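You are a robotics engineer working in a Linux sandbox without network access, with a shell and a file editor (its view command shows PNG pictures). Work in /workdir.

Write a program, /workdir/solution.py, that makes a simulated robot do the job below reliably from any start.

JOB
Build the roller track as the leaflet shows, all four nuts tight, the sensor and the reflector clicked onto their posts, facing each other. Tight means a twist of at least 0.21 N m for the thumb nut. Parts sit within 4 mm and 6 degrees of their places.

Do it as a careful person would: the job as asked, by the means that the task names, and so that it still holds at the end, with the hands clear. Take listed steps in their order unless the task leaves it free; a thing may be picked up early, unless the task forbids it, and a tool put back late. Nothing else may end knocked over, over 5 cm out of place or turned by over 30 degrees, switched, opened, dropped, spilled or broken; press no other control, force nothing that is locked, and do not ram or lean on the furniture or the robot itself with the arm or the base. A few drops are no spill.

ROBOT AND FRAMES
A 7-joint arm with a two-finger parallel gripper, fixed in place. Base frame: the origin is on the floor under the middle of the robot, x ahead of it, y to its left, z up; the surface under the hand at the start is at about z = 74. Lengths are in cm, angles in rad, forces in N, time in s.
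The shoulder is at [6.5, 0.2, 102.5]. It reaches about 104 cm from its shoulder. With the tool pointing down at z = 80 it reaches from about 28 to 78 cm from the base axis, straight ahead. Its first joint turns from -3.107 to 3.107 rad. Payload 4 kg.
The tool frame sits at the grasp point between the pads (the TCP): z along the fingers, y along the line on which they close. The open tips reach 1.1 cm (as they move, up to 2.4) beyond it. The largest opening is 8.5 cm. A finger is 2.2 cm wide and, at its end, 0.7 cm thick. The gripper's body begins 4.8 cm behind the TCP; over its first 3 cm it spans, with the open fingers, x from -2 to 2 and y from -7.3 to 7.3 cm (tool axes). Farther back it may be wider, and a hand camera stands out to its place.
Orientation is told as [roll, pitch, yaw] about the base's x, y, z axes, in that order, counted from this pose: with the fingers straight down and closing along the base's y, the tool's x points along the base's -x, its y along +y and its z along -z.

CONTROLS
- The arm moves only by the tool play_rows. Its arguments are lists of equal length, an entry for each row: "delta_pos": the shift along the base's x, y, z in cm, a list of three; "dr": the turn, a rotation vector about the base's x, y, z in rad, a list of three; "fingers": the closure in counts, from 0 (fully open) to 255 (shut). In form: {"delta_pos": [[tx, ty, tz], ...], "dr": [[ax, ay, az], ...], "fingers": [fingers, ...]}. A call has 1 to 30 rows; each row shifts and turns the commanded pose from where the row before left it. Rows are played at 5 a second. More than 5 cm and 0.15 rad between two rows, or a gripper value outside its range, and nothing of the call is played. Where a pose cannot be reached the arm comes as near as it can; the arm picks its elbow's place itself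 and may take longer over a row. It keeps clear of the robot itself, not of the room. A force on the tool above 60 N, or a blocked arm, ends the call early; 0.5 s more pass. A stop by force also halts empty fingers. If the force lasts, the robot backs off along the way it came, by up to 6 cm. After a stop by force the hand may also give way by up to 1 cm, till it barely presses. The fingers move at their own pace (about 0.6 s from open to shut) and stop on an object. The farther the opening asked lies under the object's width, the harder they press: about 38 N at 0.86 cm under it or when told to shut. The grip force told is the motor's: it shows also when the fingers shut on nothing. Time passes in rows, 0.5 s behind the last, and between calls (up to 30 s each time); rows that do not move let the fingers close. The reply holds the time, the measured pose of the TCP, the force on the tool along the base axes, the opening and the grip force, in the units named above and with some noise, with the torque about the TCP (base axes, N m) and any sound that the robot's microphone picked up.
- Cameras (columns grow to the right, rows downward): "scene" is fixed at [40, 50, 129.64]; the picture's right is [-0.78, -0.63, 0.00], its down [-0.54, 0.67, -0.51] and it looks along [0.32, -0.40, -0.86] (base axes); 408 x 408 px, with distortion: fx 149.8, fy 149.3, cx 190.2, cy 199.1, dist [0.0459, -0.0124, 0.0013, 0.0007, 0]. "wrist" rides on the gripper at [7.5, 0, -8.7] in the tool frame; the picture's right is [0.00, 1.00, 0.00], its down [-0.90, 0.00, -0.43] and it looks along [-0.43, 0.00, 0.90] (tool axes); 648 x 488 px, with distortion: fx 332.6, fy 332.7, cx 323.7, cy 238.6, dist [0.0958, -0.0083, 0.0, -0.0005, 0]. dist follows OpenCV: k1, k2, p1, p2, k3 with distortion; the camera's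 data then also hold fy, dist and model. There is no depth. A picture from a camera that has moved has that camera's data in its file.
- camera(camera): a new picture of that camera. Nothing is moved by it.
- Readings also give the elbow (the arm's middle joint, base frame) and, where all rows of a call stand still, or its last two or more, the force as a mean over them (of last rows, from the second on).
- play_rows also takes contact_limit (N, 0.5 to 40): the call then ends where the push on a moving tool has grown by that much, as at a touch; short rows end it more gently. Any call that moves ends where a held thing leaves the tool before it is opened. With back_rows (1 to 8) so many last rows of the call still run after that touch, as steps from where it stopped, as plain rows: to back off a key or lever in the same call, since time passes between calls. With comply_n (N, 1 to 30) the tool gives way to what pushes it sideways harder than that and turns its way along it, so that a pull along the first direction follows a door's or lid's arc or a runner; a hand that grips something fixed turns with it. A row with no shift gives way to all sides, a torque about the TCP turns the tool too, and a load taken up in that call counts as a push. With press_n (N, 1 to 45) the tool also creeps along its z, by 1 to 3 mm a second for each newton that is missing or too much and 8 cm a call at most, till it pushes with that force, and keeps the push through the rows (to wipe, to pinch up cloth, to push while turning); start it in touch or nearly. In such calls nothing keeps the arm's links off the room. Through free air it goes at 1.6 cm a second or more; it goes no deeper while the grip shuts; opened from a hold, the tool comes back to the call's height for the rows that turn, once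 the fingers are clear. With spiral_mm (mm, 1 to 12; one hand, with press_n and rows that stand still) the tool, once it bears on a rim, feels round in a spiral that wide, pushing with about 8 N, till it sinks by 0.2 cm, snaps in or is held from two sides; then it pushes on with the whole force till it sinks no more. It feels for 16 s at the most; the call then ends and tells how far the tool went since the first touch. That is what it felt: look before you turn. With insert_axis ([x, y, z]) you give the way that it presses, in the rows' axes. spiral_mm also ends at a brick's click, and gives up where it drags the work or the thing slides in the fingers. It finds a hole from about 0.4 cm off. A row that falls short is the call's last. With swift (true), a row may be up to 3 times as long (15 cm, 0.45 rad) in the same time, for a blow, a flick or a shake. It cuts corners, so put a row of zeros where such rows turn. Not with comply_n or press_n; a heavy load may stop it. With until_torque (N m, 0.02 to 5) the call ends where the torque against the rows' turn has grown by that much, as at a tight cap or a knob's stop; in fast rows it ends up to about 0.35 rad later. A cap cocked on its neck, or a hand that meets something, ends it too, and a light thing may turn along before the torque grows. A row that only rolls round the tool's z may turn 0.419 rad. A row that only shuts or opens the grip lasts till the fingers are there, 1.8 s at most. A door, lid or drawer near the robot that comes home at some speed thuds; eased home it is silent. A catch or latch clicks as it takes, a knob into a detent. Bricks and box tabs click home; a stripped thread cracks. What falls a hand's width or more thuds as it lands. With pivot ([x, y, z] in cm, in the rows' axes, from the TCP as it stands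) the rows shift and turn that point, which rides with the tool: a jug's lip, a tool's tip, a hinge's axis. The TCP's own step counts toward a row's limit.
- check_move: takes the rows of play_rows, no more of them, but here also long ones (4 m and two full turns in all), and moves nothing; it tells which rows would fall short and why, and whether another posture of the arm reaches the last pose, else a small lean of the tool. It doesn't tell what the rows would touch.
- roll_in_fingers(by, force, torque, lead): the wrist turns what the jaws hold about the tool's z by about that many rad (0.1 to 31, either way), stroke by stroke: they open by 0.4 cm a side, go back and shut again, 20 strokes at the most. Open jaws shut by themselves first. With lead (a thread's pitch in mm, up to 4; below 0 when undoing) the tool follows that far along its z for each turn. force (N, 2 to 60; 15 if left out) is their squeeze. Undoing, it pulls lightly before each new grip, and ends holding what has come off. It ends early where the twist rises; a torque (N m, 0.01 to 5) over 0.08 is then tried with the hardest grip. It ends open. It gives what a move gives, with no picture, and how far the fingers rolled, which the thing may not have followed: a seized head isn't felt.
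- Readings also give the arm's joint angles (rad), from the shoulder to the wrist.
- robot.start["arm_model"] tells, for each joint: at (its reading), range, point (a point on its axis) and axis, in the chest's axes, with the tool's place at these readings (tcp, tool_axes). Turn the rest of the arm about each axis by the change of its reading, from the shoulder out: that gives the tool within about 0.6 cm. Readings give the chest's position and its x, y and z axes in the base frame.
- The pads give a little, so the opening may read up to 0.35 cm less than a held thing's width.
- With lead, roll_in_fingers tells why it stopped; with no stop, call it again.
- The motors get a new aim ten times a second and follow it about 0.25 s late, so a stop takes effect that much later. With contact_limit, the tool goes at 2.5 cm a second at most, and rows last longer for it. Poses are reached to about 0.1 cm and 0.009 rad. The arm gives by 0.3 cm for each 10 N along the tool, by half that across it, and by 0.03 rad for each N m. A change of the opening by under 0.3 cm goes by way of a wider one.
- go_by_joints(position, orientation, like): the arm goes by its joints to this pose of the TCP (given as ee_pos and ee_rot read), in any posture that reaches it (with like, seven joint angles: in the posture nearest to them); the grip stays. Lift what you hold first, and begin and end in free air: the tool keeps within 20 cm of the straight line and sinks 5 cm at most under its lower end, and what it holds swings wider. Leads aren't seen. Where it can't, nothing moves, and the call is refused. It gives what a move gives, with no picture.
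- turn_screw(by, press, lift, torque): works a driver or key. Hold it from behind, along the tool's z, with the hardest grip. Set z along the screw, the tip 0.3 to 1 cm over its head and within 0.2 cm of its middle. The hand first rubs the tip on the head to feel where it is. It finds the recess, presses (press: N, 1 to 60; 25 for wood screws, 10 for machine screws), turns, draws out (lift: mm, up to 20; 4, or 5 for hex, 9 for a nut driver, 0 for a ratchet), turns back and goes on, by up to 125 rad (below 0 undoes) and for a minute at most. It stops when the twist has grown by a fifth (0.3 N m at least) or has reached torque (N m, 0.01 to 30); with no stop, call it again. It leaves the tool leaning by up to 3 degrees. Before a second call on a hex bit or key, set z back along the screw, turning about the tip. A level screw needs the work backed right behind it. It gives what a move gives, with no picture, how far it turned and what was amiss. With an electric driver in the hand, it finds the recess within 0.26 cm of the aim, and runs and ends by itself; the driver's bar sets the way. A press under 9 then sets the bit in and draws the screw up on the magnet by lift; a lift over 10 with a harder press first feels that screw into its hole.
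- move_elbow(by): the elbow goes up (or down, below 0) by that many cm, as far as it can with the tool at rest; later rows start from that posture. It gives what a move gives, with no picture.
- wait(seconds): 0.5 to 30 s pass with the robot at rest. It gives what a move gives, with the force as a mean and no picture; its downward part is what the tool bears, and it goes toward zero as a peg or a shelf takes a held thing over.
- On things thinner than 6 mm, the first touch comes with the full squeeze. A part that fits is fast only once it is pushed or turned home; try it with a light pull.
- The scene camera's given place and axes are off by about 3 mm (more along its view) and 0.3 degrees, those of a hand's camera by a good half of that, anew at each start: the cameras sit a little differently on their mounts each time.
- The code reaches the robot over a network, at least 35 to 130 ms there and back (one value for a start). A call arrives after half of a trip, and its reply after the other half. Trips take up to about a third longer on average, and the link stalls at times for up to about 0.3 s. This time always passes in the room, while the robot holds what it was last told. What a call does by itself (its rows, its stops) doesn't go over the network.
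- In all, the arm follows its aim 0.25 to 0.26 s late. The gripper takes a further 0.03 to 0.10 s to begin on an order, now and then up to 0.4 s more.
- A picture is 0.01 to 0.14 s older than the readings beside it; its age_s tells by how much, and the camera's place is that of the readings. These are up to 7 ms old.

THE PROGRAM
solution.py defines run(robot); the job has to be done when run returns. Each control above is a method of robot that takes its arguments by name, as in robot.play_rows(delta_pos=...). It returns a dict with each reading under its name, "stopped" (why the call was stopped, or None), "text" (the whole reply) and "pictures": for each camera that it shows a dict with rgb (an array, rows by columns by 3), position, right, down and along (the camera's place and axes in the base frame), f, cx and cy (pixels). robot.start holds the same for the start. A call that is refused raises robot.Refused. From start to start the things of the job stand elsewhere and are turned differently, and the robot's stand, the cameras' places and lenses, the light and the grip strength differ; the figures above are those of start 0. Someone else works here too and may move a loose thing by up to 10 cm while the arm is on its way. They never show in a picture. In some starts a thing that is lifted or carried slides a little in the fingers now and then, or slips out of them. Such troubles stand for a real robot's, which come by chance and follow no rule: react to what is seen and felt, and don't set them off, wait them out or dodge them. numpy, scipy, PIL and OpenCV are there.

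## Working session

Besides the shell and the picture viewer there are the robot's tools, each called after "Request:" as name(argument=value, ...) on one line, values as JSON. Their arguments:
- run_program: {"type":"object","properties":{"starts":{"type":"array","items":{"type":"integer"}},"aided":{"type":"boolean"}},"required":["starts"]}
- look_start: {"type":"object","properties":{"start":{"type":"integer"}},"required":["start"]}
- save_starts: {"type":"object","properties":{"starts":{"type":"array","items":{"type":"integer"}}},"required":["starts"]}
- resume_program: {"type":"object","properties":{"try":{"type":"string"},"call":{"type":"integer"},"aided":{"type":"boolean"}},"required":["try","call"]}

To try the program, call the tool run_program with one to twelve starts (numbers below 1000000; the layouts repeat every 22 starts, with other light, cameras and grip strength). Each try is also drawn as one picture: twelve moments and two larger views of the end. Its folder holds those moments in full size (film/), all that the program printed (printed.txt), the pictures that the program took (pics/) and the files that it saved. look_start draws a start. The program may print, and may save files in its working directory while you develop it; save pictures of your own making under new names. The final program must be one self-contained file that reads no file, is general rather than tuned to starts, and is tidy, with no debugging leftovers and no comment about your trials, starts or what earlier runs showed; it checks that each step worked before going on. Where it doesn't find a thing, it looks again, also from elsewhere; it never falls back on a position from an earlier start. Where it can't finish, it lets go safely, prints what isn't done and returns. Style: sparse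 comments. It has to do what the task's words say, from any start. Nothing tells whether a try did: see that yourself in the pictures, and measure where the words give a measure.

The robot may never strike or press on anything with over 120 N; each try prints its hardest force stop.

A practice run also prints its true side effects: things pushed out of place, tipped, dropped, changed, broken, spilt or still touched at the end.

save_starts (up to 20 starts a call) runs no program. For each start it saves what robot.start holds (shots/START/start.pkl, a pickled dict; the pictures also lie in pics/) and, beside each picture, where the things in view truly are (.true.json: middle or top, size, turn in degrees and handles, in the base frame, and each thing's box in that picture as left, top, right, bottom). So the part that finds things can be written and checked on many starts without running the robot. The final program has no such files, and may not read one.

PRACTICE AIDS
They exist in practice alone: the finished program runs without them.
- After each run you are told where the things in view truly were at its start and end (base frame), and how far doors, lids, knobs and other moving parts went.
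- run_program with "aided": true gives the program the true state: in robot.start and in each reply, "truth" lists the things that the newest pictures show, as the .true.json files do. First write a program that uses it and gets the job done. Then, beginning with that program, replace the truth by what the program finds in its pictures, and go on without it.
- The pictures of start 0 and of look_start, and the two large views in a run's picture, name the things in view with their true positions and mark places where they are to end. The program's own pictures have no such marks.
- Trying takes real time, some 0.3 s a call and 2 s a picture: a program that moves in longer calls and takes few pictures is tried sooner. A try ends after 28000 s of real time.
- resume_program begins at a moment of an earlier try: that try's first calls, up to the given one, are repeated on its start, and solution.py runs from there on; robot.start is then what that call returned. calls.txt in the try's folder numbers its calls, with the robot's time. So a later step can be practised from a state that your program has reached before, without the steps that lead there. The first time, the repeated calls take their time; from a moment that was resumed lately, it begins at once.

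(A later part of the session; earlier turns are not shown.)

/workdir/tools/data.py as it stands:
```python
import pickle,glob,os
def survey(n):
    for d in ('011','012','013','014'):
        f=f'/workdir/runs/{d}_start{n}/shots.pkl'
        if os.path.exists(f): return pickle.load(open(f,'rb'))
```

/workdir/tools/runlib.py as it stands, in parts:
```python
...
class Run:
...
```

Request:
run_program(starts=[168,169,170,171,172,173,174,175,176,177,178,179], aided=false)

```text
start 168: the program ran to its end; ended at 1828 s after 517 calls; force stops 0; side effects: none; picture: runs/031_start168/film.png
truly, at the start (base frame, cm): track frame middle [60.2, 6.4, 78.4], turned -97.0 degrees; steel roller middle [40.7, -26.5, 76.4], turned -90.0 degrees; steel roller middle [35.5, -25.3, 75.2], turned -87.0 degrees; steel roller middle [57.2, -26.5, 76.4], turned -90.0 degrees; steel roller middle [62.7, -26.5, 76.4], turned -90.0 degrees; brake roller middle [73.1, -33.2, 75.2], turned 95.0 degrees; steel roller middle [68.2, -26.5, 76.4], turned -90.0 degrees; guide rail middle [75.0, 47.4, 75.1], turned 0.0 degrees; guide rail middle [53.8, 59.6, 75.1], turned -7.0 degrees; end stop middle [41.0, 4.6, 76.7], turned 3.0 degrees; thumb nut middle [51.3, 40.1, 74.9], turned -16.0 degrees; thumb nut middle [36.1, 31.5, 74.9], turned -39.0 degrees; thumb nut middle [53.6, 28.2, 74.9], turned -154.0 degrees; thumb nut middle [80.0, 30.8, 74.9], turned 90.0 degrees; light sensor middle [38.0, 37.5, 76.1], turned 166.0 degrees; reflector middle [48.1, 51.1, 76.1], turned -122.0 degrees
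truly, at the end (base frame, cm): track frame middle [60.1, 6.4, 78.4], turned -97.0 degrees; steel roller middle [61.6, 20.3, 78.8], turned -7.0 degrees; steel roller middle [61.2, 15.3, 78.8], turned -7.0 degrees; steel roller middle [60.7, 10.3, 78.8], turned -7.0 degrees; steel roller middle [60.0, 5.4, 78.8], turned -7.0 degrees; brake roller middle [59.5, 0.4, 78.8], turned 173.0 degrees; steel roller middle [58.7, -4.6, 78.8], turned -7.0 degrees; guide rail middle [51.3, 9.0, 80.5], turned -97.0 degrees; guide rail middle [69.4, 6.9, 80.5], turned -96.0 degrees; end stop middle [58.6, -7.9, 79.7], turned -96.0 degrees; thumb nut middle [68.2, -3.2, 82.5], turned -105.0 degrees; thumb nut middle [70.5, 16.7, 82.5], turned -113.0 degrees; thumb nut middle [52.4, 18.8, 82.5], turned 129.0 degrees; thumb nut middle [50.1, -1.1, 82.5], turned 15.0 degrees; light sensor middle [72.7, 4.3, 82.9], turned -97.0 degrees; reflector middle [47.8, 7.3, 82.9], turned -97.0 degrees
The roller track is built.

start 169: the program ran to its end; ended at 1489 s after 532 calls; force stops 0; side effects: none; picture: runs/031_start169/film.png
truly, at the start (base frame, cm): track frame middle [55.0, 9.7, 78.4], turned -81.0 degrees; steel roller middle [30.5, -25.3, 75.2], turned -86.0 degrees; steel roller middle [41.2, -21.5, 76.4], turned -90.0 degrees; steel roller middle [52.2, -21.5, 76.4], turned -90.0 degrees; steel roller middle [57.7, -21.5, 76.4], turned -90.0 degrees; brake roller middle [46.7, -21.5, 76.4], turned -90.0 degrees; steel roller middle [72.0, -23.8, 75.2], turned 115.0 degrees; guide rail middle [47.9, 32.7, 75.1], turned -4.0 degrees; guide rail middle [56.2, 52.1, 75.1], turned 179.0 degrees; end stop middle [32.2, -3.7, 76.7], turned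 10.0 degrees; thumb nut middle [55.2, 47.3, 74.9], turned 109.0 degrees; thumb nut middle [48.2, 63.2, 74.9], turned -143.0 degrees; thumb nut middle [32.9, 43.2, 74.9], turned 110.0 degrees; thumb nut middle [61.4, 39.8, 74.9], turned 131.0 degrees; light sensor middle [38.6, 43.9, 76.1], turned -126.0 degrees; reflector middle [35.8, 58.4, 76.1], turned 168.0 degrees
truly, at the end (base frame, cm): track frame middle [55.0, 9.7, 78.4], turned -81.0 degrees; steel roller middle [56.8, -1.3, 78.8], turned 9.0 degrees; steel roller middle [53.6, 18.6, 78.8], turned 9.0 degrees; steel roller middle [54.3, 13.5, 78.8], turned 9.0 degrees; steel roller middle [55.2, 8.6, 78.8], turned 9.0 degrees; brake roller middle [55.9, 3.7, 78.8], turned 9.0 degrees; steel roller middle [52.6, 23.4, 78.8], turned -171.0 degrees; guide rail middle [63.8, 12.5, 80.5], turned 99.0 degrees; guide rail middle [63.9, 57.2, 75.2], turned -176.0 degrees; end stop middle [57.4, -4.5, 79.7], turned 99.0 degrees; thumb nut middle [55.2, 47.3, 74.9], turned 109.0 degrees; light sensor middle [38.6, 43.9, 76.1], turned -126.0 degrees; reflector middle [35.8, 58.4, 76.1], turned 168.0 degrees; ear defenders middle [93.0, 67.5, 78.1], turned -80.0 degrees
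rail 2: the guide rail slipped out of the fingers
rail 2: the guide rail is not where it was
rail 2: it does not go into its place
rail 2: the guide rail is not where it was
rail 2: it does not go into its place
rail 2: it does not go into its place
rail 2: it does not go into its place
rail 2: it does not go into its place
gave up on rail 2
Not done: rail 2, nut 1, nut 2, nut 3, nut 4, reflector, sensor

start 170: the program ran to its end; ended at 1925 s after 495 calls; force stops 0; side effects: none; picture: runs/031_start170/film.png
truly, at the start (base frame, cm): track frame middle [56.6, -3.8, 78.4], turned -93.0 degrees; steel roller middle [33.2, -31.0, 76.4], turned -95.0 degrees; steel roller middle [38.6, -31.6, 76.4], turned -95.0 degrees; steel roller middle [49.6, -32.6, 76.4], turned -95.0 degrees; steel roller middle [55.1, -33.1, 76.4], turned -95.0 degrees; brake roller middle [44.1, -32.1, 76.4], turned -95.0 degrees; steel roller middle [70.5, -33.7, 75.2], turned -24.0 degrees; guide rail middle [44.4, 22.8, 75.1], turned -6.0 degrees; guide rail middle [50.8, 29.8, 75.1], turned 5.0 degrees; end stop middle [35.8, 1.1, 76.7], turned 161.0 degrees; thumb nut middle [65.6, 43.4, 74.9], turned 139.0 degrees; thumb nut middle [47.2, 43.8, 74.9], turned -38.0 degrees; thumb nut middle [38.5, 45.5, 74.9], turned 40.0 degrees; thumb nut middle [46.5, 16.6, 74.9], turned -168.0 degrees; light sensor middle [45.0, 49.1, 76.1], turned 98.0 degrees; reflector middle [53.8, 40.1, 76.1], turned 18.0 degrees
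truly, at the end (base frame, cm): track frame middle [56.6, -3.8, 78.4], turned -93.0 degrees; steel roller middle [57.2, 10.0, 78.8], turned -3.0 degrees; steel roller middle [57.0, 5.1, 78.8], turned -2.0 degrees; steel roller middle [56.9, 0.0, 78.8], turned -3.0 degrees; steel roller middle [56.6, -5.0, 78.8], turned -3.0 degrees; brake roller middle [56.2, -10.0, 78.8], turned -3.0 degrees; steel roller middle [56.0, -15.0, 78.8], turned -3.0 degrees; guide rail middle [47.7, -1.9, 80.5], turned 88.0 degrees; guide rail middle [65.7, -2.8, 80.5], turned 88.0 degrees; end stop middle [56.0, -18.2, 79.7], turned 87.0 degrees; thumb nut middle [47.1, -12.0, 82.5], turned 137.0 degrees; thumb nut middle [65.3, -12.8, 82.5], turned 178.0 degrees; thumb nut middle [66.2, 7.1, 82.5], turned -42.0 degrees; thumb nut middle [48.0, 8.0, 82.5], turned 72.0 degrees; light sensor middle [69.3, -5.0, 82.9], turned -92.0 degrees; reflector middle [44.2, -3.9, 82.9], turned -92.0 degrees
The roller track is built.

start 171: the program ran to its end; ended at 1870 s after 544 calls; force stops 0; side effects: none; picture: runs/031_start171/film.png
truly, at the start (base frame, cm): track frame middle [52.8, 14.8, 78.4], turned -83.0 degrees; steel roller middle [30.3, -5.4, 75.2], turned -96.0 degrees; steel roller middle [42.7, -20.7, 76.4], turned -74.0 degrees; steel roller middle [53.3, -17.8, 76.4], turned -74.0 degrees; steel roller middle [58.6, -16.3, 76.4], turned -74.0 degrees; brake roller middle [48.0, -19.2, 76.4], turned -74.0 degrees; steel roller middle [63.9, -14.8, 76.4], turned -74.0 degrees; guide rail middle [50.2, 38.4, 75.1], turned 1.0 degrees; guide rail middle [46.7, 43.9, 75.1], turned 0.0 degrees; end stop middle [34.0, 23.2, 76.7], turned -6.0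 degrees; thumb nut middle [54.2, 59.8, 74.9], turned -135.0 degrees; thumb nut middle [65.0, 49.2, 74.9], turned 158.0 degrees; thumb nut middle [46.4, 60.0, 74.9], turned 70.0 degrees; thumb nut middle [33.9, 48.7, 74.9], turned 38.0 degrees; light sensor middle [31.7, 36.4, 76.1], turned -91.0 degrees; reflector middle [68.7, 41.6, 76.1], turned 92.0 degrees
truly, at the end (base frame, cm): track frame middle [52.8, 14.8, 78.4], turned -83.0 degrees; steel roller middle [54.2, 3.8, 78.8], turned 7.0 degrees; steel roller middle [51.2, 28.6, 78.8], turned 7.0 degrees; steel roller middle [51.9, 23.7, 78.8], turned 6.0 degrees; steel roller middle [52.2, 18.6, 78.8], turned 7.0 degrees; brake roller middle [53.6, 8.8, 78.8], turned 7.0 degrees; steel roller middle [53.1, 13.8, 78.8], turned 7.0 degrees; guide rail middle [61.6, 17.4, 80.5], turned 97.0 degrees; guide rail middle [43.5, 15.3, 80.5], turned 96.0 degrees; end stop middle [54.6, 0.6, 79.7], turned -83.0 degrees; thumb nut middle [44.7, 5.2, 82.5], turned 151.0 degrees; thumb nut middle [42.4, 25.1, 82.5], turned 58.0 degrees; thumb nut middle [62.8, 7.3, 82.5], turned -16.0 degrees; thumb nut middle [60.5, 27.2, 82.5], turned -24.0 degrees; light sensor middle [65.5, 15.7, 82.9], turned -83.0 degrees; reflector middle [40.5, 12.8, 82.9], turned -83.0 degrees
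rail 2: the guide rail slipped out of the fingers
The roller track is built.

start 172: the program ran to its end; ended at 1804 s after 514 calls; force stops 0; side effects: none; picture: runs/031_start172/film.png
truly, at the start (base frame, cm): track frame middle [54.6, 5.0, 78.4], turned -90.0 degrees; steel roller middle [39.9, -34.2, 76.4], turned -78.0 degrees; steel roller middle [45.3, -33.1, 76.4], turned -78.0 degrees; steel roller middle [56.0, -30.8, 76.4], turned -78.0 degrees; steel roller middle [61.4, -29.7, 76.4], turned -78.0 degrees; brake roller middle [50.6, -31.9, 76.4], turned -78.0 degrees; steel roller middle [74.5, -23.8, 75.2], turned -170.0 degrees; guide rail middle [47.2, 27.1, 75.1], turned 1.0 degrees; guide rail middle [47.8, 34.4, 75.1], turned -1.0 degrees; end stop middle [34.4, -0.2, 76.7], turned 180.0 degrees; thumb nut middle [38.2, 42.9, 74.9], turned -36.0 degrees; thumb nut middle [52.9, 39.3, 74.9], turned -116.0 degrees; thumb nut middle [68.9, 42.8, 74.9], turned 11.0 degrees; thumb nut middle [75.3, 35.7, 74.9], turned 88.0 degrees; light sensor middle [33.7, 51.2, 76.1], turned 177.0 degrees; reflector middle [69.4, 26.8, 76.1], turned -152.0 degrees
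truly, at the end (base frame, cm): track frame middle [54.6, 5.0, 78.4], turned -90.0 degrees; steel roller middle [54.7, 18.9, 78.8], turned 0.0 degrees; steel roller middle [54.7, 13.9, 78.8], turned 0.0 degrees; steel roller middle [54.6, 8.9, 78.8], turned 1.0 degrees; steel roller middle [54.5, 3.8, 78.8], turned 0.0 degrees; brake roller middle [54.5, -1.1, 78.8], turned 0.0 degrees; steel roller middle [54.8, -6.1, 78.8], turned -180.0 degrees; guide rail middle [63.6, 6.6, 80.5], turned 90.0 degrees; guide rail middle [45.5, 6.4, 80.5], turned 91.0 degrees; end stop middle [54.8, -9.3, 79.7], turned -90.0 degrees; thumb nut middle [63.8, -3.5, 82.5], turned -136.0 degrees; thumb nut middle [63.7, 16.5, 82.5], turned 174.0 degrees; thumb nut middle [45.5, 16.4, 82.5], turned -38.0 degrees; thumb nut middle [45.6, -3.6, 82.5], turned 16.0 degrees; light sensor middle [67.4, 4.5, 82.9], turned -90.0 degrees; reflector middle [42.2, 4.3, 82.9], turned -89.0 degrees
The roller track is built.

start 173: the program ran to its end; ended at 2025 s after 504 calls; force stops 0; side effects: none; picture: runs/031_start173/film.png
truly, at the start (base frame, cm): track frame middle [55.1, -3.0, 78.4], turned -88.0 degrees; steel roller middle [40.6, -37.1, 76.4], turned -81.0 degrees; steel roller middle [46.1, -36.3, 76.4], turned -81.0 degrees; steel roller middle [56.9, -34.5, 76.4], turned -81.0 degrees; steel roller middle [62.4, -33.7, 76.4], turned -81.0 degrees; brake roller middle [51.5, -35.4, 76.4], turned -81.0 degrees; steel roller middle [76.1, -33.9, 75.2], turned 60.0 degrees; guide rail middle [59.7, 18.3, 75.1], turned 0.0 degrees; guide rail middle [50.1, 28.9, 75.1], turned 2.0 degrees; end stop middle [37.0, -4.6, 76.7], turned -171.0 degrees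; thumb nut middle [56.5, 41.5, 74.9], turned 23.0 degrees; thumb nut middle [71.1, 24.2, 74.9], turned -155.0 degrees; thumb nut middle [78.5, 37.5, 74.9], turned 67.0 degrees; thumb nut middle [53.8, 48.7, 74.9], turned -105.0 degrees; light sensor middle [73.0, 11.6, 76.1], turned 128.0 degrees; reflector middle [47.1, 41.4, 76.1], turned -45.0 degrees
truly, at the end (base frame, cm): track frame middle [55.1, -3.0, 78.4], turned -88.0 degrees; steel roller middle [54.5, 10.9, 78.8], turned 2.0 degrees; steel roller middle [54.7, 6.0, 78.8], turned 2.0 degrees; steel roller middle [54.9, 0.9, 78.8], turned 2.0 degrees; steel roller middle [55.2, -4.1, 78.8], turned 2.0 degrees; brake roller middle [55.3, -9.0, 78.8], turned 2.0 degrees; steel roller middle [55.4, -14.1, 78.8], turned 2.0 degrees; guide rail middle [46.0, -1.9, 80.5], turned -88.0 degrees; guide rail middle [64.1, -1.2, 80.5], turned 92.0 degrees; end stop middle [55.6, -17.4, 79.7], turned -88.0 degrees; thumb nut middle [45.6, 8.1, 82.5], turned -35.0 degrees; thumb nut middle [64.5, -11.2, 82.5], turned 144.0 degrees; thumb nut middle [46.3, -11.9, 82.5], turned -13.0 degrees; thumb nut middle [63.8, 8.7, 82.5], turned -179.0 degrees; light sensor middle [67.9, -3.1, 82.9], turned -88.0 degrees; reflector middle [42.8, -4.0, 82.9], turned -88.0 degrees
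The roller track is built.

start 174: the program ran to its end; ended at 1739 s after 462 calls; force stops 0; side effects: none; picture: runs/031_start174/film.png
truly, at the start (base frame, cm): track frame middle [53.5, 10.0, 78.4], turned -90.0 degrees; steel roller middle [34.4, -4.8, 75.2], turned 73.0 degrees; steel roller middle [45.8, -27.7, 76.4], turned -83.0 degrees; steel roller middle [56.7, -26.3, 76.4], turned -83.0 degrees; steel roller middle [62.2, -25.6, 76.4], turned -83.0 degrees; brake roller middle [51.2, -27.0, 76.4], turned -83.0 degrees; steel roller middle [72.9, -25.2, 75.2], turned 81.0 degrees; guide rail middle [52.2, 30.8, 75.1], turned 179.0 degrees; guide rail middle [52.7, 43.0, 75.1], turned 0.0 degrees; end stop middle [32.7, 35.2, 76.7], turned -10.0 degrees; thumb nut middle [36.4, 7.8, 74.9], turned 114.0 degrees; thumb nut middle [53.7, 51.1, 74.9], turned 160.0 degrees; thumb nut middle [72.4, 51.8, 74.9], turned 71.0 degrees; thumb nut middle [37.8, 61.2, 74.9], turned -61.0 degrees; light sensor middle [41.4, 53.4, 76.1], turned -53.0 degrees; reflector middle [47.7, 51.6, 76.1], turned 149.0 degrees
truly, at the end (base frame, cm): track frame middle [53.5, 10.0, 78.4], turned -90.0 degrees; steel roller middle [53.5, -1.1, 78.8], turned 0.0 degrees; steel roller middle [53.6, 23.8, 78.8], turned 0.0 degrees; steel roller middle [53.5, 18.9, 78.8], turned 0.0 degrees; steel roller middle [53.5, 13.8, 78.8], turned 0.0 degrees; brake roller middle [53.5, 3.9, 78.8], turned 0.0 degrees; steel roller middle [53.7, 8.8, 78.8], turned -180.0 degrees; guide rail middle [44.5, 11.3, 80.5], turned -90.0 degrees; guide rail middle [62.5, 11.3, 80.5], turned 90.0 degrees; end stop middle [53.5, -4.4, 79.7], turned -90.0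 degrees; thumb nut middle [62.6, 21.4, 82.5], turned 78.0 degrees; thumb nut middle [44.4, 21.4, 82.5], turned 124.0 degrees; thumb nut middle [44.4, 1.4, 82.5], turned -12.0 degrees; thumb nut middle [62.6, 1.4, 82.5], turned -158.0 degrees; light sensor middle [66.2, 9.4, 82.9], turned -90.0 degrees; reflector middle [41.1, 9.4, 82.9], turned -90.0 degrees
The roller track is built.

start 175: the program ran to its end; ended at 2020 s after 584 calls; force stops 0; side effects: none; picture: runs/031_start175/film.png
truly, at the start (base frame, cm): track frame middle [60.5, 22.1, 78.4], turned -90.0 degrees; steel roller middle [50.8, -12.3, 76.4], turned -95.0 degrees; steel roller middle [56.2, -12.8, 76.4], turned -95.0 degrees; steel roller middle [67.2, -13.9, 76.4], turned -95.0 degrees; steel roller middle [72.7, -14.4, 76.4], turned -95.0 degrees; brake roller middle [61.7, -13.4, 76.4], turned -95.0 degrees; steel roller middle [83.7, -15.2, 75.2], turned 64.0 degrees; guide rail middle [53.5, 42.0, 75.1], turned -1.0 degrees; guide rail middle [62.6, 46.8, 75.1], turned -178.0 degrees; end stop middle [37.2, 18.4, 76.7], turned -8.0 degrees; thumb nut middle [68.0, 60.4, 74.9], turned -110.0 degrees; light sensor middle [43.1, 62.0, 76.1], turned 116.0 degrees; reflector middle [45.0, 48.1, 76.1], turned 97.0 degrees
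truly, at the end (base frame, cm): track frame middle [60.4, 22.1, 78.4], turned -90.0 degrees; steel roller middle [60.6, 31.1, 78.8], turned 0.0 degrees; steel roller middle [60.6, 36.1, 78.8], turned 0.0 degrees; steel roller middle [60.4, 26.1, 78.8], turned 0.0 degrees; steel roller middle [60.4, 21.1, 78.8], turned 0.0 degrees; brake roller middle [60.5, 16.0, 78.8], turned 0.0 degrees; steel roller middle [60.6, 11.0, 78.8], turned 0.0 degrees; guide rail middle [51.5, 23.6, 80.5], turned -90.0 degrees; guide rail middle [69.6, 23.6, 80.5], turned -90.0 degrees; end stop middle [60.2, 7.7, 79.7], turned -90.0 degrees; thumb nut middle [69.5, 13.5, 82.5], turned -165.0 degrees; thumb nut middle [51.4, 33.6, 82.5], turned -119.0 degrees; thumb nut middle [69.6, 33.5, 82.5], turned -79.0 degrees; thumb nut middle [51.3, 13.6, 82.5], turned 164.0 degrees; light sensor middle [73.2, 21.5, 82.9], turned -90.0 degrees; reflector middle [48.0, 21.6, 82.9], turned -91.0 degrees
sensor: the light sensor slipped out of the fingers
The roller track is built.

start 176: the program ran to its end; ended at 1881 s after 507 calls; force stops 0; side effects: none; picture: runs/031_start176/film.png
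truly, at the start (base frame, cm): track frame middle [51.1, 6.2, 78.4], turned -87.0 degrees; steel roller middle [30.8, -4.7, 75.2], turned -78.0 degrees; steel roller middle [40.9, -24.6, 76.4], turned -97.0 degrees; steel roller middle [51.9, -25.9, 76.4], turned -97.0 degrees; steel roller middle [62.0, -34.2, 76.3], turned 85.0 degrees; brake roller middle [46.4, -25.2, 76.4], turned -97.0 degrees; steel roller middle [70.2, -12.4, 75.2], turned -91.0 degrees; guide rail middle [49.5, 29.4, 75.1], turned 0.0 degrees; guide rail middle [59.2, 39.0, 75.1], turned -5.0 degrees; end stop middle [32.3, 17.2, 76.7], turned 6.0 degrees; thumb nut middle [56.8, 46.7, 74.9], turned 158.0 degrees; thumb nut middle [45.1, 54.0, 74.9], turned -35.0 degrees; thumb nut middle [64.9, 45.4, 74.9], turned -116.0 degrees; thumb nut middle [73.9, 31.2, 74.9], turned 51.0 degrees; light sensor middle [34.3, 38.0, 76.1], turned -78.0 degrees; reflector middle [37.5, 47.5, 76.1], turned 155.0 degrees
truly, at the end (base frame, cm): track frame middle [51.0, 6.3, 78.4], turned -87.0 degrees; steel roller middle [51.8, -4.8, 78.8], turned 3.0 degrees; steel roller middle [50.7, 15.2, 78.8], turned 3.0 degrees; steel roller middle [51.0, 10.2, 78.8], turned 3.0 degrees; steel roller middle [51.2, 5.2, 78.8], turned -177.0 degrees; brake roller middle [51.4, 0.2, 78.8], turned 3.0 degrees; steel roller middle [50.3, 20.2, 78.8], turned 3.0 degrees; guide rail middle [60.0, 8.2, 80.5], turned 93.0 degrees; guide rail middle [41.8, 7.2, 80.5], turned 93.0 degrees; end stop middle [51.6, -8.1, 79.7], turned -87.0 degrees; thumb nut middle [59.5, 18.1, 82.5], turned 96.0 degrees; thumb nut middle [60.6, -1.8, 82.5], turned -131.0 degrees; thumb nut middle [41.3, 17.2, 82.5], turned -167.0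 degrees; thumb nut middle [42.4, -2.8, 82.5], turned -34.0 degrees; light sensor middle [63.8, 6.3, 82.9], turned -87.0 degrees; reflector middle [38.7, 5.0, 82.9], turned -87.0 degrees
sensor: the light sensor slipped out of the fingers
The roller track is built.

start 177: the program ran to its end; ended at 1859 s after 554 calls; force stops 0; side effects: none; picture: runs/031_start177/film.png
truly, at the start (base frame, cm): track frame middle [55.5, 17.1, 78.4], turned -91.0 degrees; steel roller middle [34.5, -11.1, 75.2], turned -81.0 degrees; steel roller middle [44.7, -15.2, 76.4], turned -76.0 degrees; steel roller middle [55.4, -12.6, 76.4], turned -76.0 degrees; steel roller middle [60.8, -11.2, 76.4], turned -76.0 degrees; brake roller middle [50.1, -13.9, 76.4], turned -76.0 degrees; steel roller middle [72.3, -9.7, 75.2], turned -166.0 degrees; guide rail middle [53.1, 41.1, 75.1], turned 12.0 degrees; guide rail middle [62.1, 49.8, 75.1], turned -7.0 degrees; end stop middle [37.6, 23.5, 76.7], turned 9.0 degrees; thumb nut middle [75.5, 39.2, 74.9], turned 108.0 degrees; thumb nut middle [73.2, 28.2, 74.9], turned 47.0 degrees; light sensor middle [65.9, 59.2, 76.1], turned -41.0 degrees; reflector middle [43.6, 60.9, 76.1], turned 177.0 degrees; roller rest middle [52.7, -13.2, 75.2], turned -76.0 degrees
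truly, at the end (base frame, cm): track frame middle [55.5, 17.1, 78.4], turned -91.0 degrees; steel roller middle [55.4, 5.9, 78.8], turned -1.0 degrees; steel roller middle [55.6, 26.0, 78.8], turned -1.0 degrees; steel roller middle [55.4, 20.9, 78.8], turned -1.0 degrees; steel roller middle [55.5, 15.9, 78.8], turned -1.0 degrees; brake roller middle [55.3, 10.9, 78.8], turned 0.0 degrees; steel roller middle [55.8, 31.0, 78.8], turned 179.0 degrees; guide rail middle [64.6, 18.4, 80.5], turned 90.0 degrees; guide rail middle [46.4, 18.5, 80.5], turned 90.0 degrees; end stop middle [55.4, 2.6, 79.7], turned -91.0 degrees; thumb nut middle [64.7, 28.4, 82.5], turned -172.0 degrees; thumb nut middle [46.5, 28.6, 82.5], turned 64.0 degrees; thumb nut middle [64.5, 8.4, 82.5], turned -11.0 degrees; thumb nut middle [46.3, 8.6, 82.5], turned -40.0 degrees; light sensor middle [68.2, 16.3, 82.9], turned -91.0 degrees; reflector middle [43.1, 16.6, 82.9], turned -91.0 degrees
The roller track is built.

start 178: the program ran to its end; ended at 1788 s after 488 calls; force stops 0; side effects: none; picture: runs/031_start178/film.png
truly, at the start (base frame, cm): track frame middle [57.6, 0.9, 78.4], turned -93.0 degrees; steel roller middle [32.4, -22.6, 75.2], turned 89.0 degrees; steel roller middle [41.6, -31.1, 76.4], turned -101.0 degrees; steel roller middle [52.4, -33.2, 76.4], turned -101.0 degrees; steel roller middle [57.8, -34.3, 76.4], turned -101.0 degrees; brake roller middle [47.0, -32.2, 76.4], turned -101.0 degrees; steel roller middle [72.0, -38.6, 75.2], turned -155.0 degrees; guide rail middle [45.4, 23.2, 75.1], turned 7.0 degrees; guide rail middle [50.7, 30.0, 75.1], turned -1.0 degrees; end stop middle [34.3, 2.4, 76.7], turned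 18.0 degrees; thumb nut middle [52.0, 39.6, 74.9], turned 170.0 degrees; thumb nut middle [68.0, 37.9, 74.9], turned 107.0 degrees; thumb nut middle [32.0, 34.3, 74.9], turned 120.0 degrees; thumb nut middle [34.6, 47.0, 74.9], turned 179.0 degrees; light sensor middle [35.1, 40.7, 76.1], turned 142.0 degrees; reflector middle [61.3, 54.5, 76.1], turned -86.0 degrees
truly, at the end (base frame, cm): track frame middle [57.6, 0.9, 78.4], turned -93.0 degrees; steel roller middle [57.5, -0.2, 78.8], turned 177.0 degrees; steel roller middle [58.3, 14.8, 78.8], turned -3.0 degrees; steel roller middle [58.0, 9.8, 78.8], turned -3.0 degrees; steel roller middle [57.9, 4.8, 78.8], turned -3.0 degrees; brake roller middle [57.4, -5.2, 78.8], turned -3.0 degrees; steel roller middle [57.2, -10.3, 78.8], turned 177.0 degrees; guide rail middle [48.4, 2.6, 80.5], turned 87.0 degrees; guide rail middle [66.6, 2.0, 80.5], turned 87.0 degrees; end stop middle [56.9, -13.4, 79.7], turned 87.0 degrees; thumb nut middle [66.3, -8.1, 82.5], turned 79.0 degrees; thumb nut middle [48.1, -7.3, 82.5], turned 30.0 degrees; thumb nut middle [49.0, 12.7, 82.5], turned 30.0 degrees; thumb nut middle [67.2, 11.8, 82.5], turned 78.0 degrees; light sensor middle [70.3, -0.3, 82.9], turned -93.0 degrees; reflector middle [45.2, 0.9, 82.9], turned -93.0 degrees
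rail 1: the guide rail is not where it was
The roller track is built.

start 179: the program ran to its end; ended at 1845 s after 542 calls; force stops 0; side effects: none; picture: runs/031_start179/film.png
truly, at the start (base frame, cm): track frame middle [64.0, 5.7, 78.4], turned 85.0 degrees; steel roller middle [51.8, -24.5, 76.4], turned -96.0 degrees; steel roller middle [57.3, -25.1, 76.4], turned -96.0 degrees; steel roller middle [68.2, -26.3, 76.4], turned -96.0 degrees; steel roller middle [73.7, -26.9, 76.4], turned -96.0 degrees; brake roller middle [62.7, -25.7, 76.4], turned -96.0 degrees; steel roller middle [85.9, -30.1, 75.2], turned 52.0 degrees; guide rail middle [59.3, 27.0, 75.1], turned -1.0 degrees; guide rail middle [66.1, 37.4, 75.1], turned 6.0 degrees; end stop middle [44.3, 5.4, 76.7], turned -5.0 degrees; thumb nut middle [74.7, 50.0, 74.9], turned -146.0 degrees; thumb nut middle [47.5, 32.1, 74.9], turned -80.0 degrees; thumb nut middle [42.5, 35.9, 74.9], turned -18.0 degrees; thumb nut middle [58.1, 55.7, 74.9], turned 13.0 degrees; light sensor middle [46.5, 45.4, 76.1], turned 92.0 degrees; reflector middle [61.0, 46.6, 76.1], turned -33.0 degrees
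truly, at the end (base frame, cm): track frame middle [63.9, 5.7, 78.4], turned 85.0 degrees; steel roller middle [62.9, -8.1, 78.8], turned -5.0 degrees; steel roller middle [63.3, -3.1, 78.8], turned -5.0 degrees; steel roller middle [63.5, 1.9, 78.8], turned -5.0 degrees; steel roller middle [64.1, 6.8, 78.8], turned -5.0 degrees; brake roller middle [64.5, 11.8, 78.8], turned -5.0 degrees; steel roller middle [65.0, 16.8, 78.8], turned -5.0 degrees; guide rail middle [72.9, 3.5, 80.5], turned 85.0 degrees; guide rail middle [54.8, 5.0, 80.5], turned -95.0 degrees; end stop middle [65.2, 20.1, 79.7], turned -95.0 degrees; thumb nut middle [73.7, 13.5, 82.5], turned 155.0 degrees; thumb nut middle [55.6, 15.1, 82.5], turned -157.0 degrees; thumb nut middle [53.9, -4.9, 82.5], turned -106.0 degrees; thumb nut middle [72.0, -6.4, 82.5], turned -76.0 degrees; light sensor middle [51.3, 7.4, 82.9], turned 85.0 degrees; reflector middle [76.3, 5.3, 82.9], turned 85.0 degrees
The roller track is built.
```

```bash
cd /workdir; ls runs/031_start169; ls runs/031_start169/pics | wc -l; grep -n "" runs/031_start169/calls.txt | sed -n '1,5p'; cat tools/runlib.py; cat tools/fall.py
```

```text
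calls.txt
film
film.png
pics
printed.txt
solution.py
204
1:1 7.8 s go_by_joints
2:2 10.0 s play_rows
3:3 10.0 s camera
4:4 13.1 s play_rows
5:5 13.2 s camera
from lib import *
SHN={s.name:s for s in (STEEL,BRAKE,STOP,RAIL,NUT,SENSOR,REFLECTOR,FRAME,STAND,LEAFLET,SNAG,RACK)}
def stream(f):
    out=[]
    with open(f,'rb') as h:
        while True:
            try: out.append(pickle.load(h))
            except Exception: return out
class Run:
    def __init__(s,name):
        s.dir=glob.glob(f'/workdir/runs/{name}')[0]; s.P=stream(s.dir+'/pics.pkl'); s.F=stream(s.dir+'/fits.pkl')
    def pic(s,n,lens=None):
        r=s.P[n]; d=dict(r['data']); d['rgb']=cv2.imdecode(d['rgb'],1)[...,::-1]
        if lens is None: lens=Lens(None); lens.__dict__.update(r['lens'])
        p=Picture(d,lens,r['width']); p.raw=d['rgb']; p.truth=r['truth']; p.number=n; p.known=s.things(r['known']); p.t=r['t']; return p
    def pics(s,ns):
        lens=Lens(None); lens.__dict__.update(s.P[ns[-1]]['lens']); return [s.pic(n,lens) for n in ns]
    def things(s,l): return [Thing(SHN[a],b) for a,b in l]
def label(im,t):
    im=np.ascontiguousarray(im); cv2.putText(im,str(t),(4,16),0,.5,(0,0,0),3); cv2.putText(im,str(t),(4,16),0,.5,(0,255,255),1); return im
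def sheet(ims,cols,name='view/v.png'):
    h=max(i.shape[0] for i in ims); w=max(i.shape[1] for i in ims); rows=-(-len(ims)//cols); o=np.zeros((rows*h,cols*w,3),np.uint8)
    for k,i in enumerate(ims): o[k//cols*h:k//cols*h+i.shape[0],k%cols*w:k%cols*w+i.shape[1]]=i
    cv2.imwrite('/workdir/'+name,o)
if __name__=='__main__':
    # runlib.py RUN "[pic numbers]" [scale] [cols] : pictures with the last fit made on each
    R=Run(sys.argv[1]); ims=[]; s=float(sys.argv[3]) if len(sys.argv)>3 else 1
    for n in eval(sys.argv[2]):
        p=R.pic(n); F=[f for f in R.F if n in f['pics']]
        T=[Thing(SHN[f['shape']],f['found']) for f in F] if 'raw' not in sys.argv else []
        if 'known' in sys.argv: T=[t for t in p.known if t.shape is not STAND]
        ims.append(label(draw(p,T,s),f"{n} t{p.t:.0f} "+' '.join(f['who'] for f in F)))
    sheet(ims,int(sys.argv[4]) if len(sys.argv)>4 and sys.argv[4].isdigit() else 2)


# ---- practice only: lays small parts over, forgets where, and has the program recover them
def _lay(job, thing, stance, rng):
    relief = job.relief(thing)
    options = grasps(thing, False, relief)
    goal = shift(*job.frame.place) @ turn(z=rng.uniform(0, 2 * pi))
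    bait = Thing(thing.shape, shift(*(0.4 * (job.frame.place - thing.place) * (1, 1, 0) if not has_fallen(thing.pose) else 0 * Z)) @ thing.pose)
    job.replace(thing, bait); poses = list(itertools.islice(job.resting_poses(bait, goal, stance), 80)); job.replace(bait, thing)
    for pose in poses:
        first = best_transfer(options, alike(thing.shape, pose), relief)
        if first:
            job.pick(thing, first[1]); job.put_down(first[2]); return job.loose[-1]
    raise Mishap('harness: cannot lay')
_TRUE = {}
_insp = Bench.inspect
def _inspect(self, thing, grasp):
    o = _insp(self, thing, grasp)
    if o and o.shape in _TRUE:
        t = _TRUE[o.shape]
        _log('STUDY', o.shape.name, 'q %.2f' % o.quality, 'off %.2f' % norm(o.place - t[:3, 3]), 'axis %.0f' % np.degrees(np.arccos(np.clip(o.pose[:3, 2] @ t[:3, 2], -1, 1))), 'angle %.0f' % np.degrees(angle_between(o.pose, t)), 'up', _r(o.pose[2, :3], 1), 'true up', _r(t[2, :3], 1), 'pics', _state['n'] - 4, _true(o.shape, o.place))
    return o
Bench.inspect = _inspect
_put = Bench.put_down
def _put_down(self, pose):
    _TRUE[self.held.shape] = pose; return _put(self, pose)
Bench.put_down = _put_down
def _build(self):
    rng = np.random.default_rng(int(self.robot.start['pictures']['wrist']['rgb'].sum()))
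    self.arm.take_posture(); self.find_frame(); self.survey(); self.draw_frame_near()
    mount = self.mount
    def only_fetch(place):
        self.fetch(place); self.put_down(self.home.pose)
    dead = set()
    for k, place in enumerate([PLACES[13], PLACES[14], PLACES[9], PLACES[13], PLACES[14], PLACES[9]]):
        shape = place.shape
        if shape in dead: continue
        try:
            self.table.upset = set(); _TRUE.pop(shape, None)
            thing = min((t for t in self.loose if t.shape is shape), key=lambda t: abs(polar(t.pose)[1] - 52))
            for _ in range(2): thing = self.inspect(thing, grasps(thing, False, self.relief(thing))[0]) or [t for t in self.loose if t.shape is shape][0]
            home = thing
            f = k // 3 if shape is NUT else rng.integers(len(shape.falls)); stance = shape.falls[f]
            thing = _lay(self, thing, shape.falls[0] if stance[2, 2] < -.9 else stance, rng)
            thing = _lay(self, thing, stance, rng)
        except (Mishap, IndexError) as e:
            _log('CASE harness failed', shape.name, e); self.make_safe(); dead.add(shape); continue
        _log('CASE', shape.name, 'fall', f, _r(thing.place))
        self.replace(thing, home); self.table.upset = {shape}
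        rest = [t for t in self.loose if t.shape is NUT and t is not home] if shape is NUT else []
        if rest:
            choose = self.choose
            def choose_one(s, goals, rest=rest):
                mine = [t for t in self.loose if t.shape is NUT and all(norm(t.place - o.place) > 1.5 for o in rest)]
                if not mine: self.survey(); mine = [t for t in self.loose if t.shape is NUT and all(norm(t.place - o.place) > 1.5 for o in rest)]
                if not mine: raise Mishap('no nut in sight')
                return mine[0], None
            self.choose = choose_one
        self.mount = mount if k in (3, 4) else only_fetch
        try: self.complete(place); _log('RESULT ok', shape.name, f)
        except Impasse: _log('RESULT FAILED', shape.name, f); dead.add(shape); self.make_safe()
        if rest: self.choose = choose
Job.build = _build
```

View /workdir/runs/031_start169/film.png

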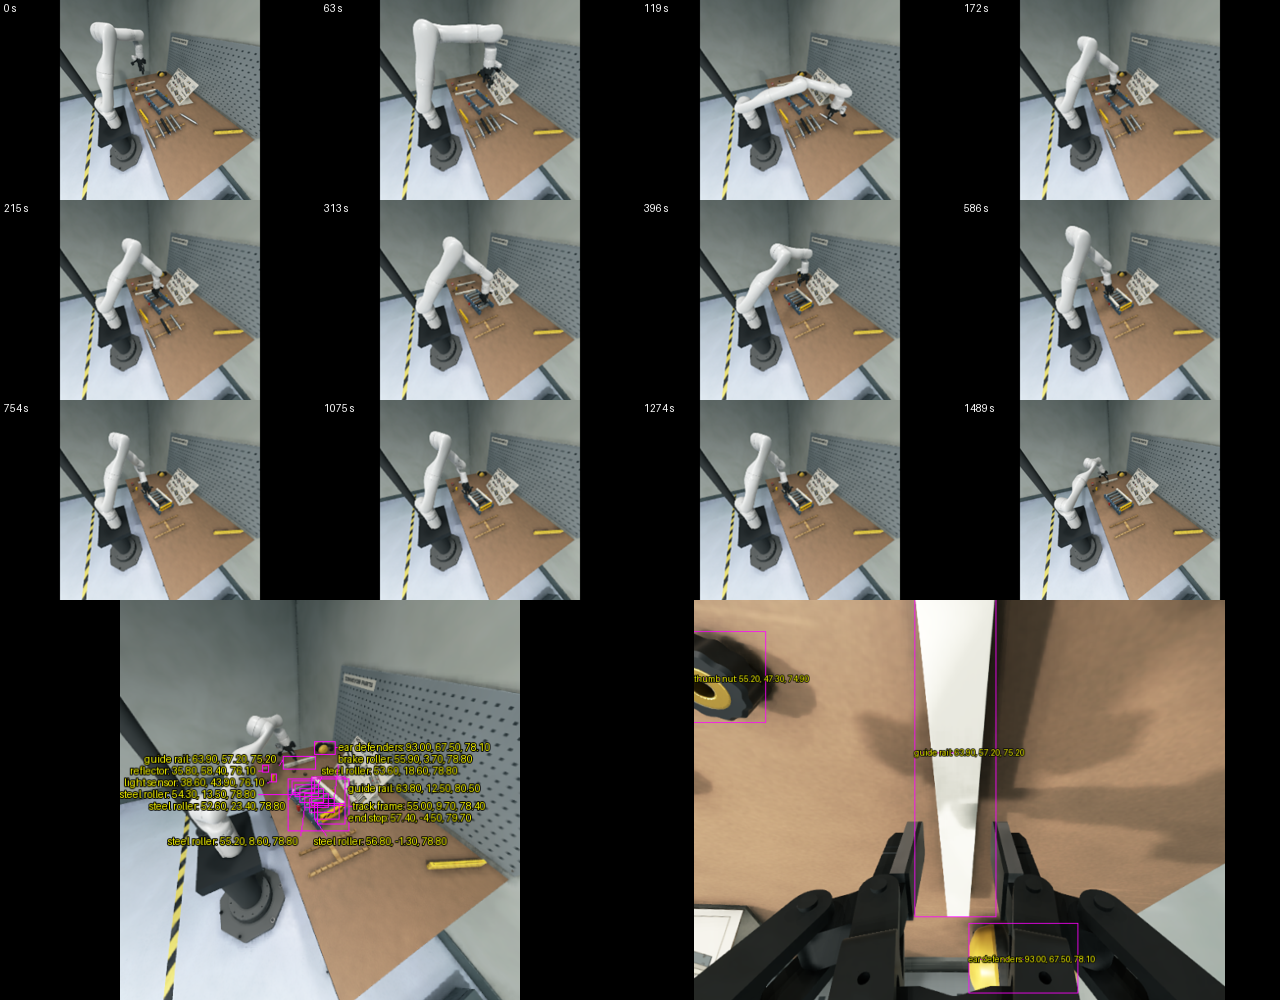

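```bash
cd /workdir/tools; export OMP_NUM_THREADS=1; cat lib.py | head -60; cat mk.py; ls ../runs | grep -E "^0(2[2-9]|30)" | tr '\n' ' '; python - <<'E'
from runlib import *
R=Run('030_start161')
for f in R.F:
    if f['shape']=='guide rail': print(f['who'],f['pics'],round(f['q'],2) if 'q' in f else f.keys(), np.round(f['found'][:3,3],1))
print([t for t in R.P[60]['truth'] if 'rail' in t['name']])
E
```

```text
import sys,glob,types,os
sys.path.insert(0,'/workdir/tools')
from data import *; from mont import mont
exec(compile(''.join(open(f).read() for f in sorted(glob.glob('/workdir/src/*.py'))),'/workdir/view/all.py','exec'))
open('/workdir/view/all.py','w').write(''.join(open(f).read() for f in sorted(glob.glob('/workdir/src/*.py'))))
import time,json,pickle
def toolof(st):
    T=shift(*st['ee_pos']); T[:3,:3]=Rotation.from_euler('xyz',st['ee_rot']).as_matrix()@np.diag([-1.,1,-1]); return T
def pic(s,lens):
    if lens.on_tool is None: lens.on_tool=inv(toolof(s['state']))@camera_pose(s['pictures']['wrist'])
    p=Picture(s['pictures']['wrist'],lens,s['state']['grip_width']); p.raw=s['pictures']['wrist']['rgb']; p.tag=s.get('tag'); p.truth=s.get('truth'); return p
SH_={s.name:s for s in (STEEL,BRAKE,STOP,RAIL,NUT,SENSOR,REFLECTOR)}; SH_['track frame']=FRAME
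def tthing(t):
    n=t['name']; T=shift(*t['centre'])@turn(z=np.radians(t['yaw']))
    if n=='track frame': T[2,3]=74
    if n=='end stop': T=T@turn(z=pi/2)
    if n=='light sensor': T=T@shift(y=-.33)
    return Thing(SH_[n],T)
def draw(p,things,s=1,crop=None,mask=False):
    im=cv2.resize(np.uint8(getattr(p,'raw',p.rgb))[...,::-1],None,fx=s,fy=s,interpolation=cv2.INTER_CUBIC); U=[]
    if mask:
        for c in cv2.findContours(np.uint8(p.free),cv2.RETR_LIST,cv2.CHAIN_APPROX_NONE)[0]: cv2.polylines(im,[np.int32(c*s)],True,(255,0,255))
    for t in things:
        e=p.edge_samples(t.shape,t.pose,[o for o in things if o is not t]); px,rim=e.pixels,e.rim; U.append(px)
        for a,r in zip(px,rim): cv2.circle(im,tuple(int(v) for v in((a+.5)*s-.5).round()),int(s>1.5),(0,255,0) if r else (0,0,255),-1)
    if crop and len(U[0]):
        a=np.maximum((U[0].min(0)-crop)*s,0).astype(int); b=((U[0].max(0)+crop)*s).astype(int); im=im[a[1]:b[1],a[0]:b[0]]
    return im
import sys,glob
s=''.join(open(f).read() for f in sorted(glob.glob('/workdir/src/*.py')))
if 'clean' not in sys.argv: s+=open('/workdir/tools/tail.py').read()
for a in sys.argv[1:]:
    if a.endswith('.py'): s+=open(a).read()
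compile(s,'solution.py','exec'); open('/workdir/solution.py','w').write(s); print(len(s.splitlines()),'lines')
022_start101 022_start88 022_start89 022_start90 022_start91 022_start92 022_start93 022_start94 022_start95 022_start96 022_start97 022_start98 023_start0 023_start10 023_start16 023_start19 023_start2 023_start6 023_start7 023_start9 024_start115 024_start118 024_start122 024_start123 024_start124 024_start125 024_start126 024_start127 024_start128 024_start129 024_start130 024_start131 025_start0 025_start1 025_start10 025_start12 025_start14 025_start17 025_start21 025_start3 025_start4 025_start5 025_start7 025_start8 026_start132 026_start133 026_start134 026_start135 026_start136 026_start137 026_start138 026_start139 026_start140 026_start141 026_start142 026_start143 027_start144 027_start145 027_start146 027_start147 027_start148 027_start149 027_start150 027_start151 027_start152 027_start153 027_start154 027_start155 028_start154 029_start154 030_start156 030_start157 030_start158 030_start159 030_start160 030_start161 030_start162 030_start163 030_start164 030_start165 030_start166 030_start167 pick [50] dict_keys(['who', 'shape', 'pose', 'found', 'spread', 'pics', 'others', 'mount', 't']) [61.9 43.1 75.1]
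pick [55] dict_keys(['who', 'shape', 'pose', 'found', 'spread', 'pics', 'others', 'mount', 't']) [51.8 33.1 75.1]
gauge [56] dict_keys(['who', 'shape', 'pose', 'found', 'spread', 'pics', 'others', 'mount', 't']) [62.7 12.4 85.8]
seen_at [57] dict_keys(['who', 'shape', 'pose', 'found', 'spread', 'pics', 'others', 'mount', 't']) [62.7 12.3 80.5]
pick [59] dict_keys(['who', 'shape', 'pose', 'found', 'spread', 'pics', 'others', 'mount', 't']) [63.4 48.5 75.1]
pick [62] dict_keys(['who', 'shape', 'pose', 'found', 'spread', 'pics', 'others', 'mount', 't']) [63.4 48.5 75.1]
pick [69] dict_keys(['who', 'shape', 'pose', 'found', 'spread', 'pics', 'others', 'mount', 't']) [63.5 48.5 75.1]
pick [72] dict_keys(['who', 'shape', 'pose', 'found', 'spread', 'pics', 'others', 'mount', 't']) [63.5 48.5 75.1]
gauge [73] dict_keys(['who', 'shape', 'pose', 'found', 'spread', 'pics', 'others', 'mount', 't']) [44.9 14.  85.2]
gauge [74] dict_keys(['who', 'shape', 'pose', 'found', 'spread', 'pics', 'others', 'mount', 't']) [44.8 14.1 85.8]
gauge [75] dict_keys(['who', 'shape', 'pose', 'found', 'spread', 'pics', 'others', 'mount', 't']) [44.9 14.1 85.8]
gauge [76] dict_keys(['who', 'shape', 'pose', 'found', 'spread', 'pics', 'others', 'mount', 't']) [44.7 13.9 85.7]
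gauge [77] dict_keys(['who', 'shape', 'pose', 'found', 'spread', 'pics', 'others', 'mount', 't']) [63.6 48.2 77.7]
pick [79] dict_keys(['who', 'shape', 'pose', 'found', 'spread', 'pics', 'others', 'mount', 't']) [63.3 48.5 75.1]
pick [86] dict_keys(['who', 'shape', 'pose', 'found', 'spread', 'pics', 'others', 'mount', 't']) [63.5 48.6 75.1]
gauge [87] dict_keys(['who', 'shape', 'pose', 'found', 'spread', 'pics', 'others', 'mount', 't']) [44.9 14.1 85.2]
gauge [88] dict_keys(['who', 'shape', 'pose', 'found', 'spread', 'pics', 'others', 'mount', 't']) [44.8 13.9 85.7]
gauge [89] dict_keys(['who', 'shape', 'pose', 'found', 'spread', 'pics', 'others', 'mount', 't']) [44.9 14.1 85.8]
gauge [90] dict_keys(['who', 'shape', 'pose', 'found', 'spread', 'pics', 'others', 'mount', 't']) [44.7 14.  85.7]
gauge [91] dict_keys(['who', 'shape', 'pose', 'found', 'spread', 'pics', 'others', 'mount', 't']) [63.5 48.7 77.5]
pick [93] dict_keys(['who', 'shape', 'pose', 'found', 'spread', 'pics', 'others', 'mount', 't']) [63.4 48.5 75.1]
pick [96] dict_keys(['who', 'shape', 'pose', 'found', 'spread', 'pics', 'others', 'mount', 't']) [63.4 48.5 75.1]
gauge [97] dict_keys(['who', 'shape', 'pose', 'found', 'spread', 'pics', 'others', 'mount', 't']) [44.8 14.  85.5]
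gauge [98] dict_keys(['who', 'shape', 'pose', 'found', 'spread', 'pics', 'others', 'mount', 't']) [44.9 14.  85.7]
gauge [99] dict_keys(['who', 'shape', 'pose', 'found', 'spread', 'pics', 'others', 'mount', 't']) [44.9 13.9 85.7]
gauge [100] dict_keys(['who', 'shape', 'pose', 'found', 'spread', 'pics', 'others', 'mount', 't']) [44.8 14.  85.6]
gauge [101] dict_keys(['who', 'shape', 'pose', 'found', 'spread', 'pics', 'others', 'mount', 't']) [63.6 48.4 77.6]
[{'name': 'guide rail', 'centre': [62.8, 12.3, 80.5], 'size': [29.0, 2.4, 2.2], 'yaw': 84.0, 'tilt': 0, 'foot_top_z': [79.4, 81.6]}, {'name': 'guide rail', 'centre': [63.5, 48.6, 75.2], 'size': [29.0, 2.4, 2.2], 'yaw': -4.0, 'tilt': 90, 'foot_top_z': [74.0, 76.4]}]
```

```bash
cd /workdir; cat tools/debug.py 2>/dev/null | head -120; nproc; ls runs/031_start169/pics | grep png | tr '\n' ' ' | cut -c1-2000; grep -n camera runs/031_start169/calls.txt | sed -n '50,70p' | tr '\n' ';'
```

```text
2
000_scene.png 000_wrist.png 004_wrist.png 007_wrist.png 009_wrist.png 012_wrist.png 014_wrist.png 017_wrist.png 019_wrist.png 022_wrist.png 024_wrist.png 027_wrist.png 029_wrist.png 032_wrist.png 034_wrist.png 037_wrist.png 039_wrist.png 043_wrist.png 045_wrist.png 054_wrist.png 061_wrist.png 064_wrist.png 066_wrist.png 076_wrist.png 098_wrist.png 101_wrist.png 103_wrist.png 111_wrist.png 122_wrist.png 125_wrist.png 127_wrist.png 136_wrist.png 145_wrist.png 148_wrist.png 150_wrist.png 158_wrist.png 166_wrist.png 169_wrist.png 171_wrist.png 179_wrist.png 192_wrist.png 195_wrist.png 197_wrist.png 204_wrist.png 212_wrist.png 214_wrist.png 216_wrist.png 225_wrist.png 238_wrist.png 240_wrist.png 242_wrist.png 251_wrist.png 254_wrist.png 256_wrist.png 258_wrist.png 263_wrist.png 265_wrist.png 267_wrist.png 269_wrist.png 271_wrist.png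 274_wrist.png 276_wrist.png 283_wrist.png 294_wrist.png 303_wrist.png 312_wrist.png 324_wrist.png 331_wrist.png 333_wrist.png 336_wrist.png 338_wrist.png 340_wrist.png 348_wrist.png 358_wrist.png 368_wrist.png 380_wrist.png 391_wrist.png 398_wrist.png 400_wrist.png 402_wrist.png 404_wrist.png 406_wrist.png 409_wrist.png 418_wrist.png 425_wrist.png 437_wrist.png 444_wrist.png 455_wrist.png 461_wrist.png 463_wrist.png 471_wrist.png 485_wrist.png 497_wrist.png 507_wrist.png 515_wrist.png 521_wrist.png 523_wrist.png 530_wrist.png 544_wrist.png 557_wrist.png 568_wrist.png 579_wrist.png 
220:220 418.0 s camera;223:223 426.7 s camera;225:225 430.0 s camera;227:227 433.2 s camera;231:231 446.1 s camera;233:233 450.6 s camera;235:235 455.2 s camera;237:237 459.8 s camera;239:239 464.1 s camera;241:241 467.1 s camera;243:243 470.5 s camera;250:250 482.6 s camera;260:260 524.5 s camera;268:268 564.7 s camera;276:276 605.0 s camera;287:287 653.0 s camera;293:293 661.9 s camera;295:295 665.2 s camera;298:298 670.2 s camera;300:300 672.9 s camera;302:302 676.5 s camera;
```

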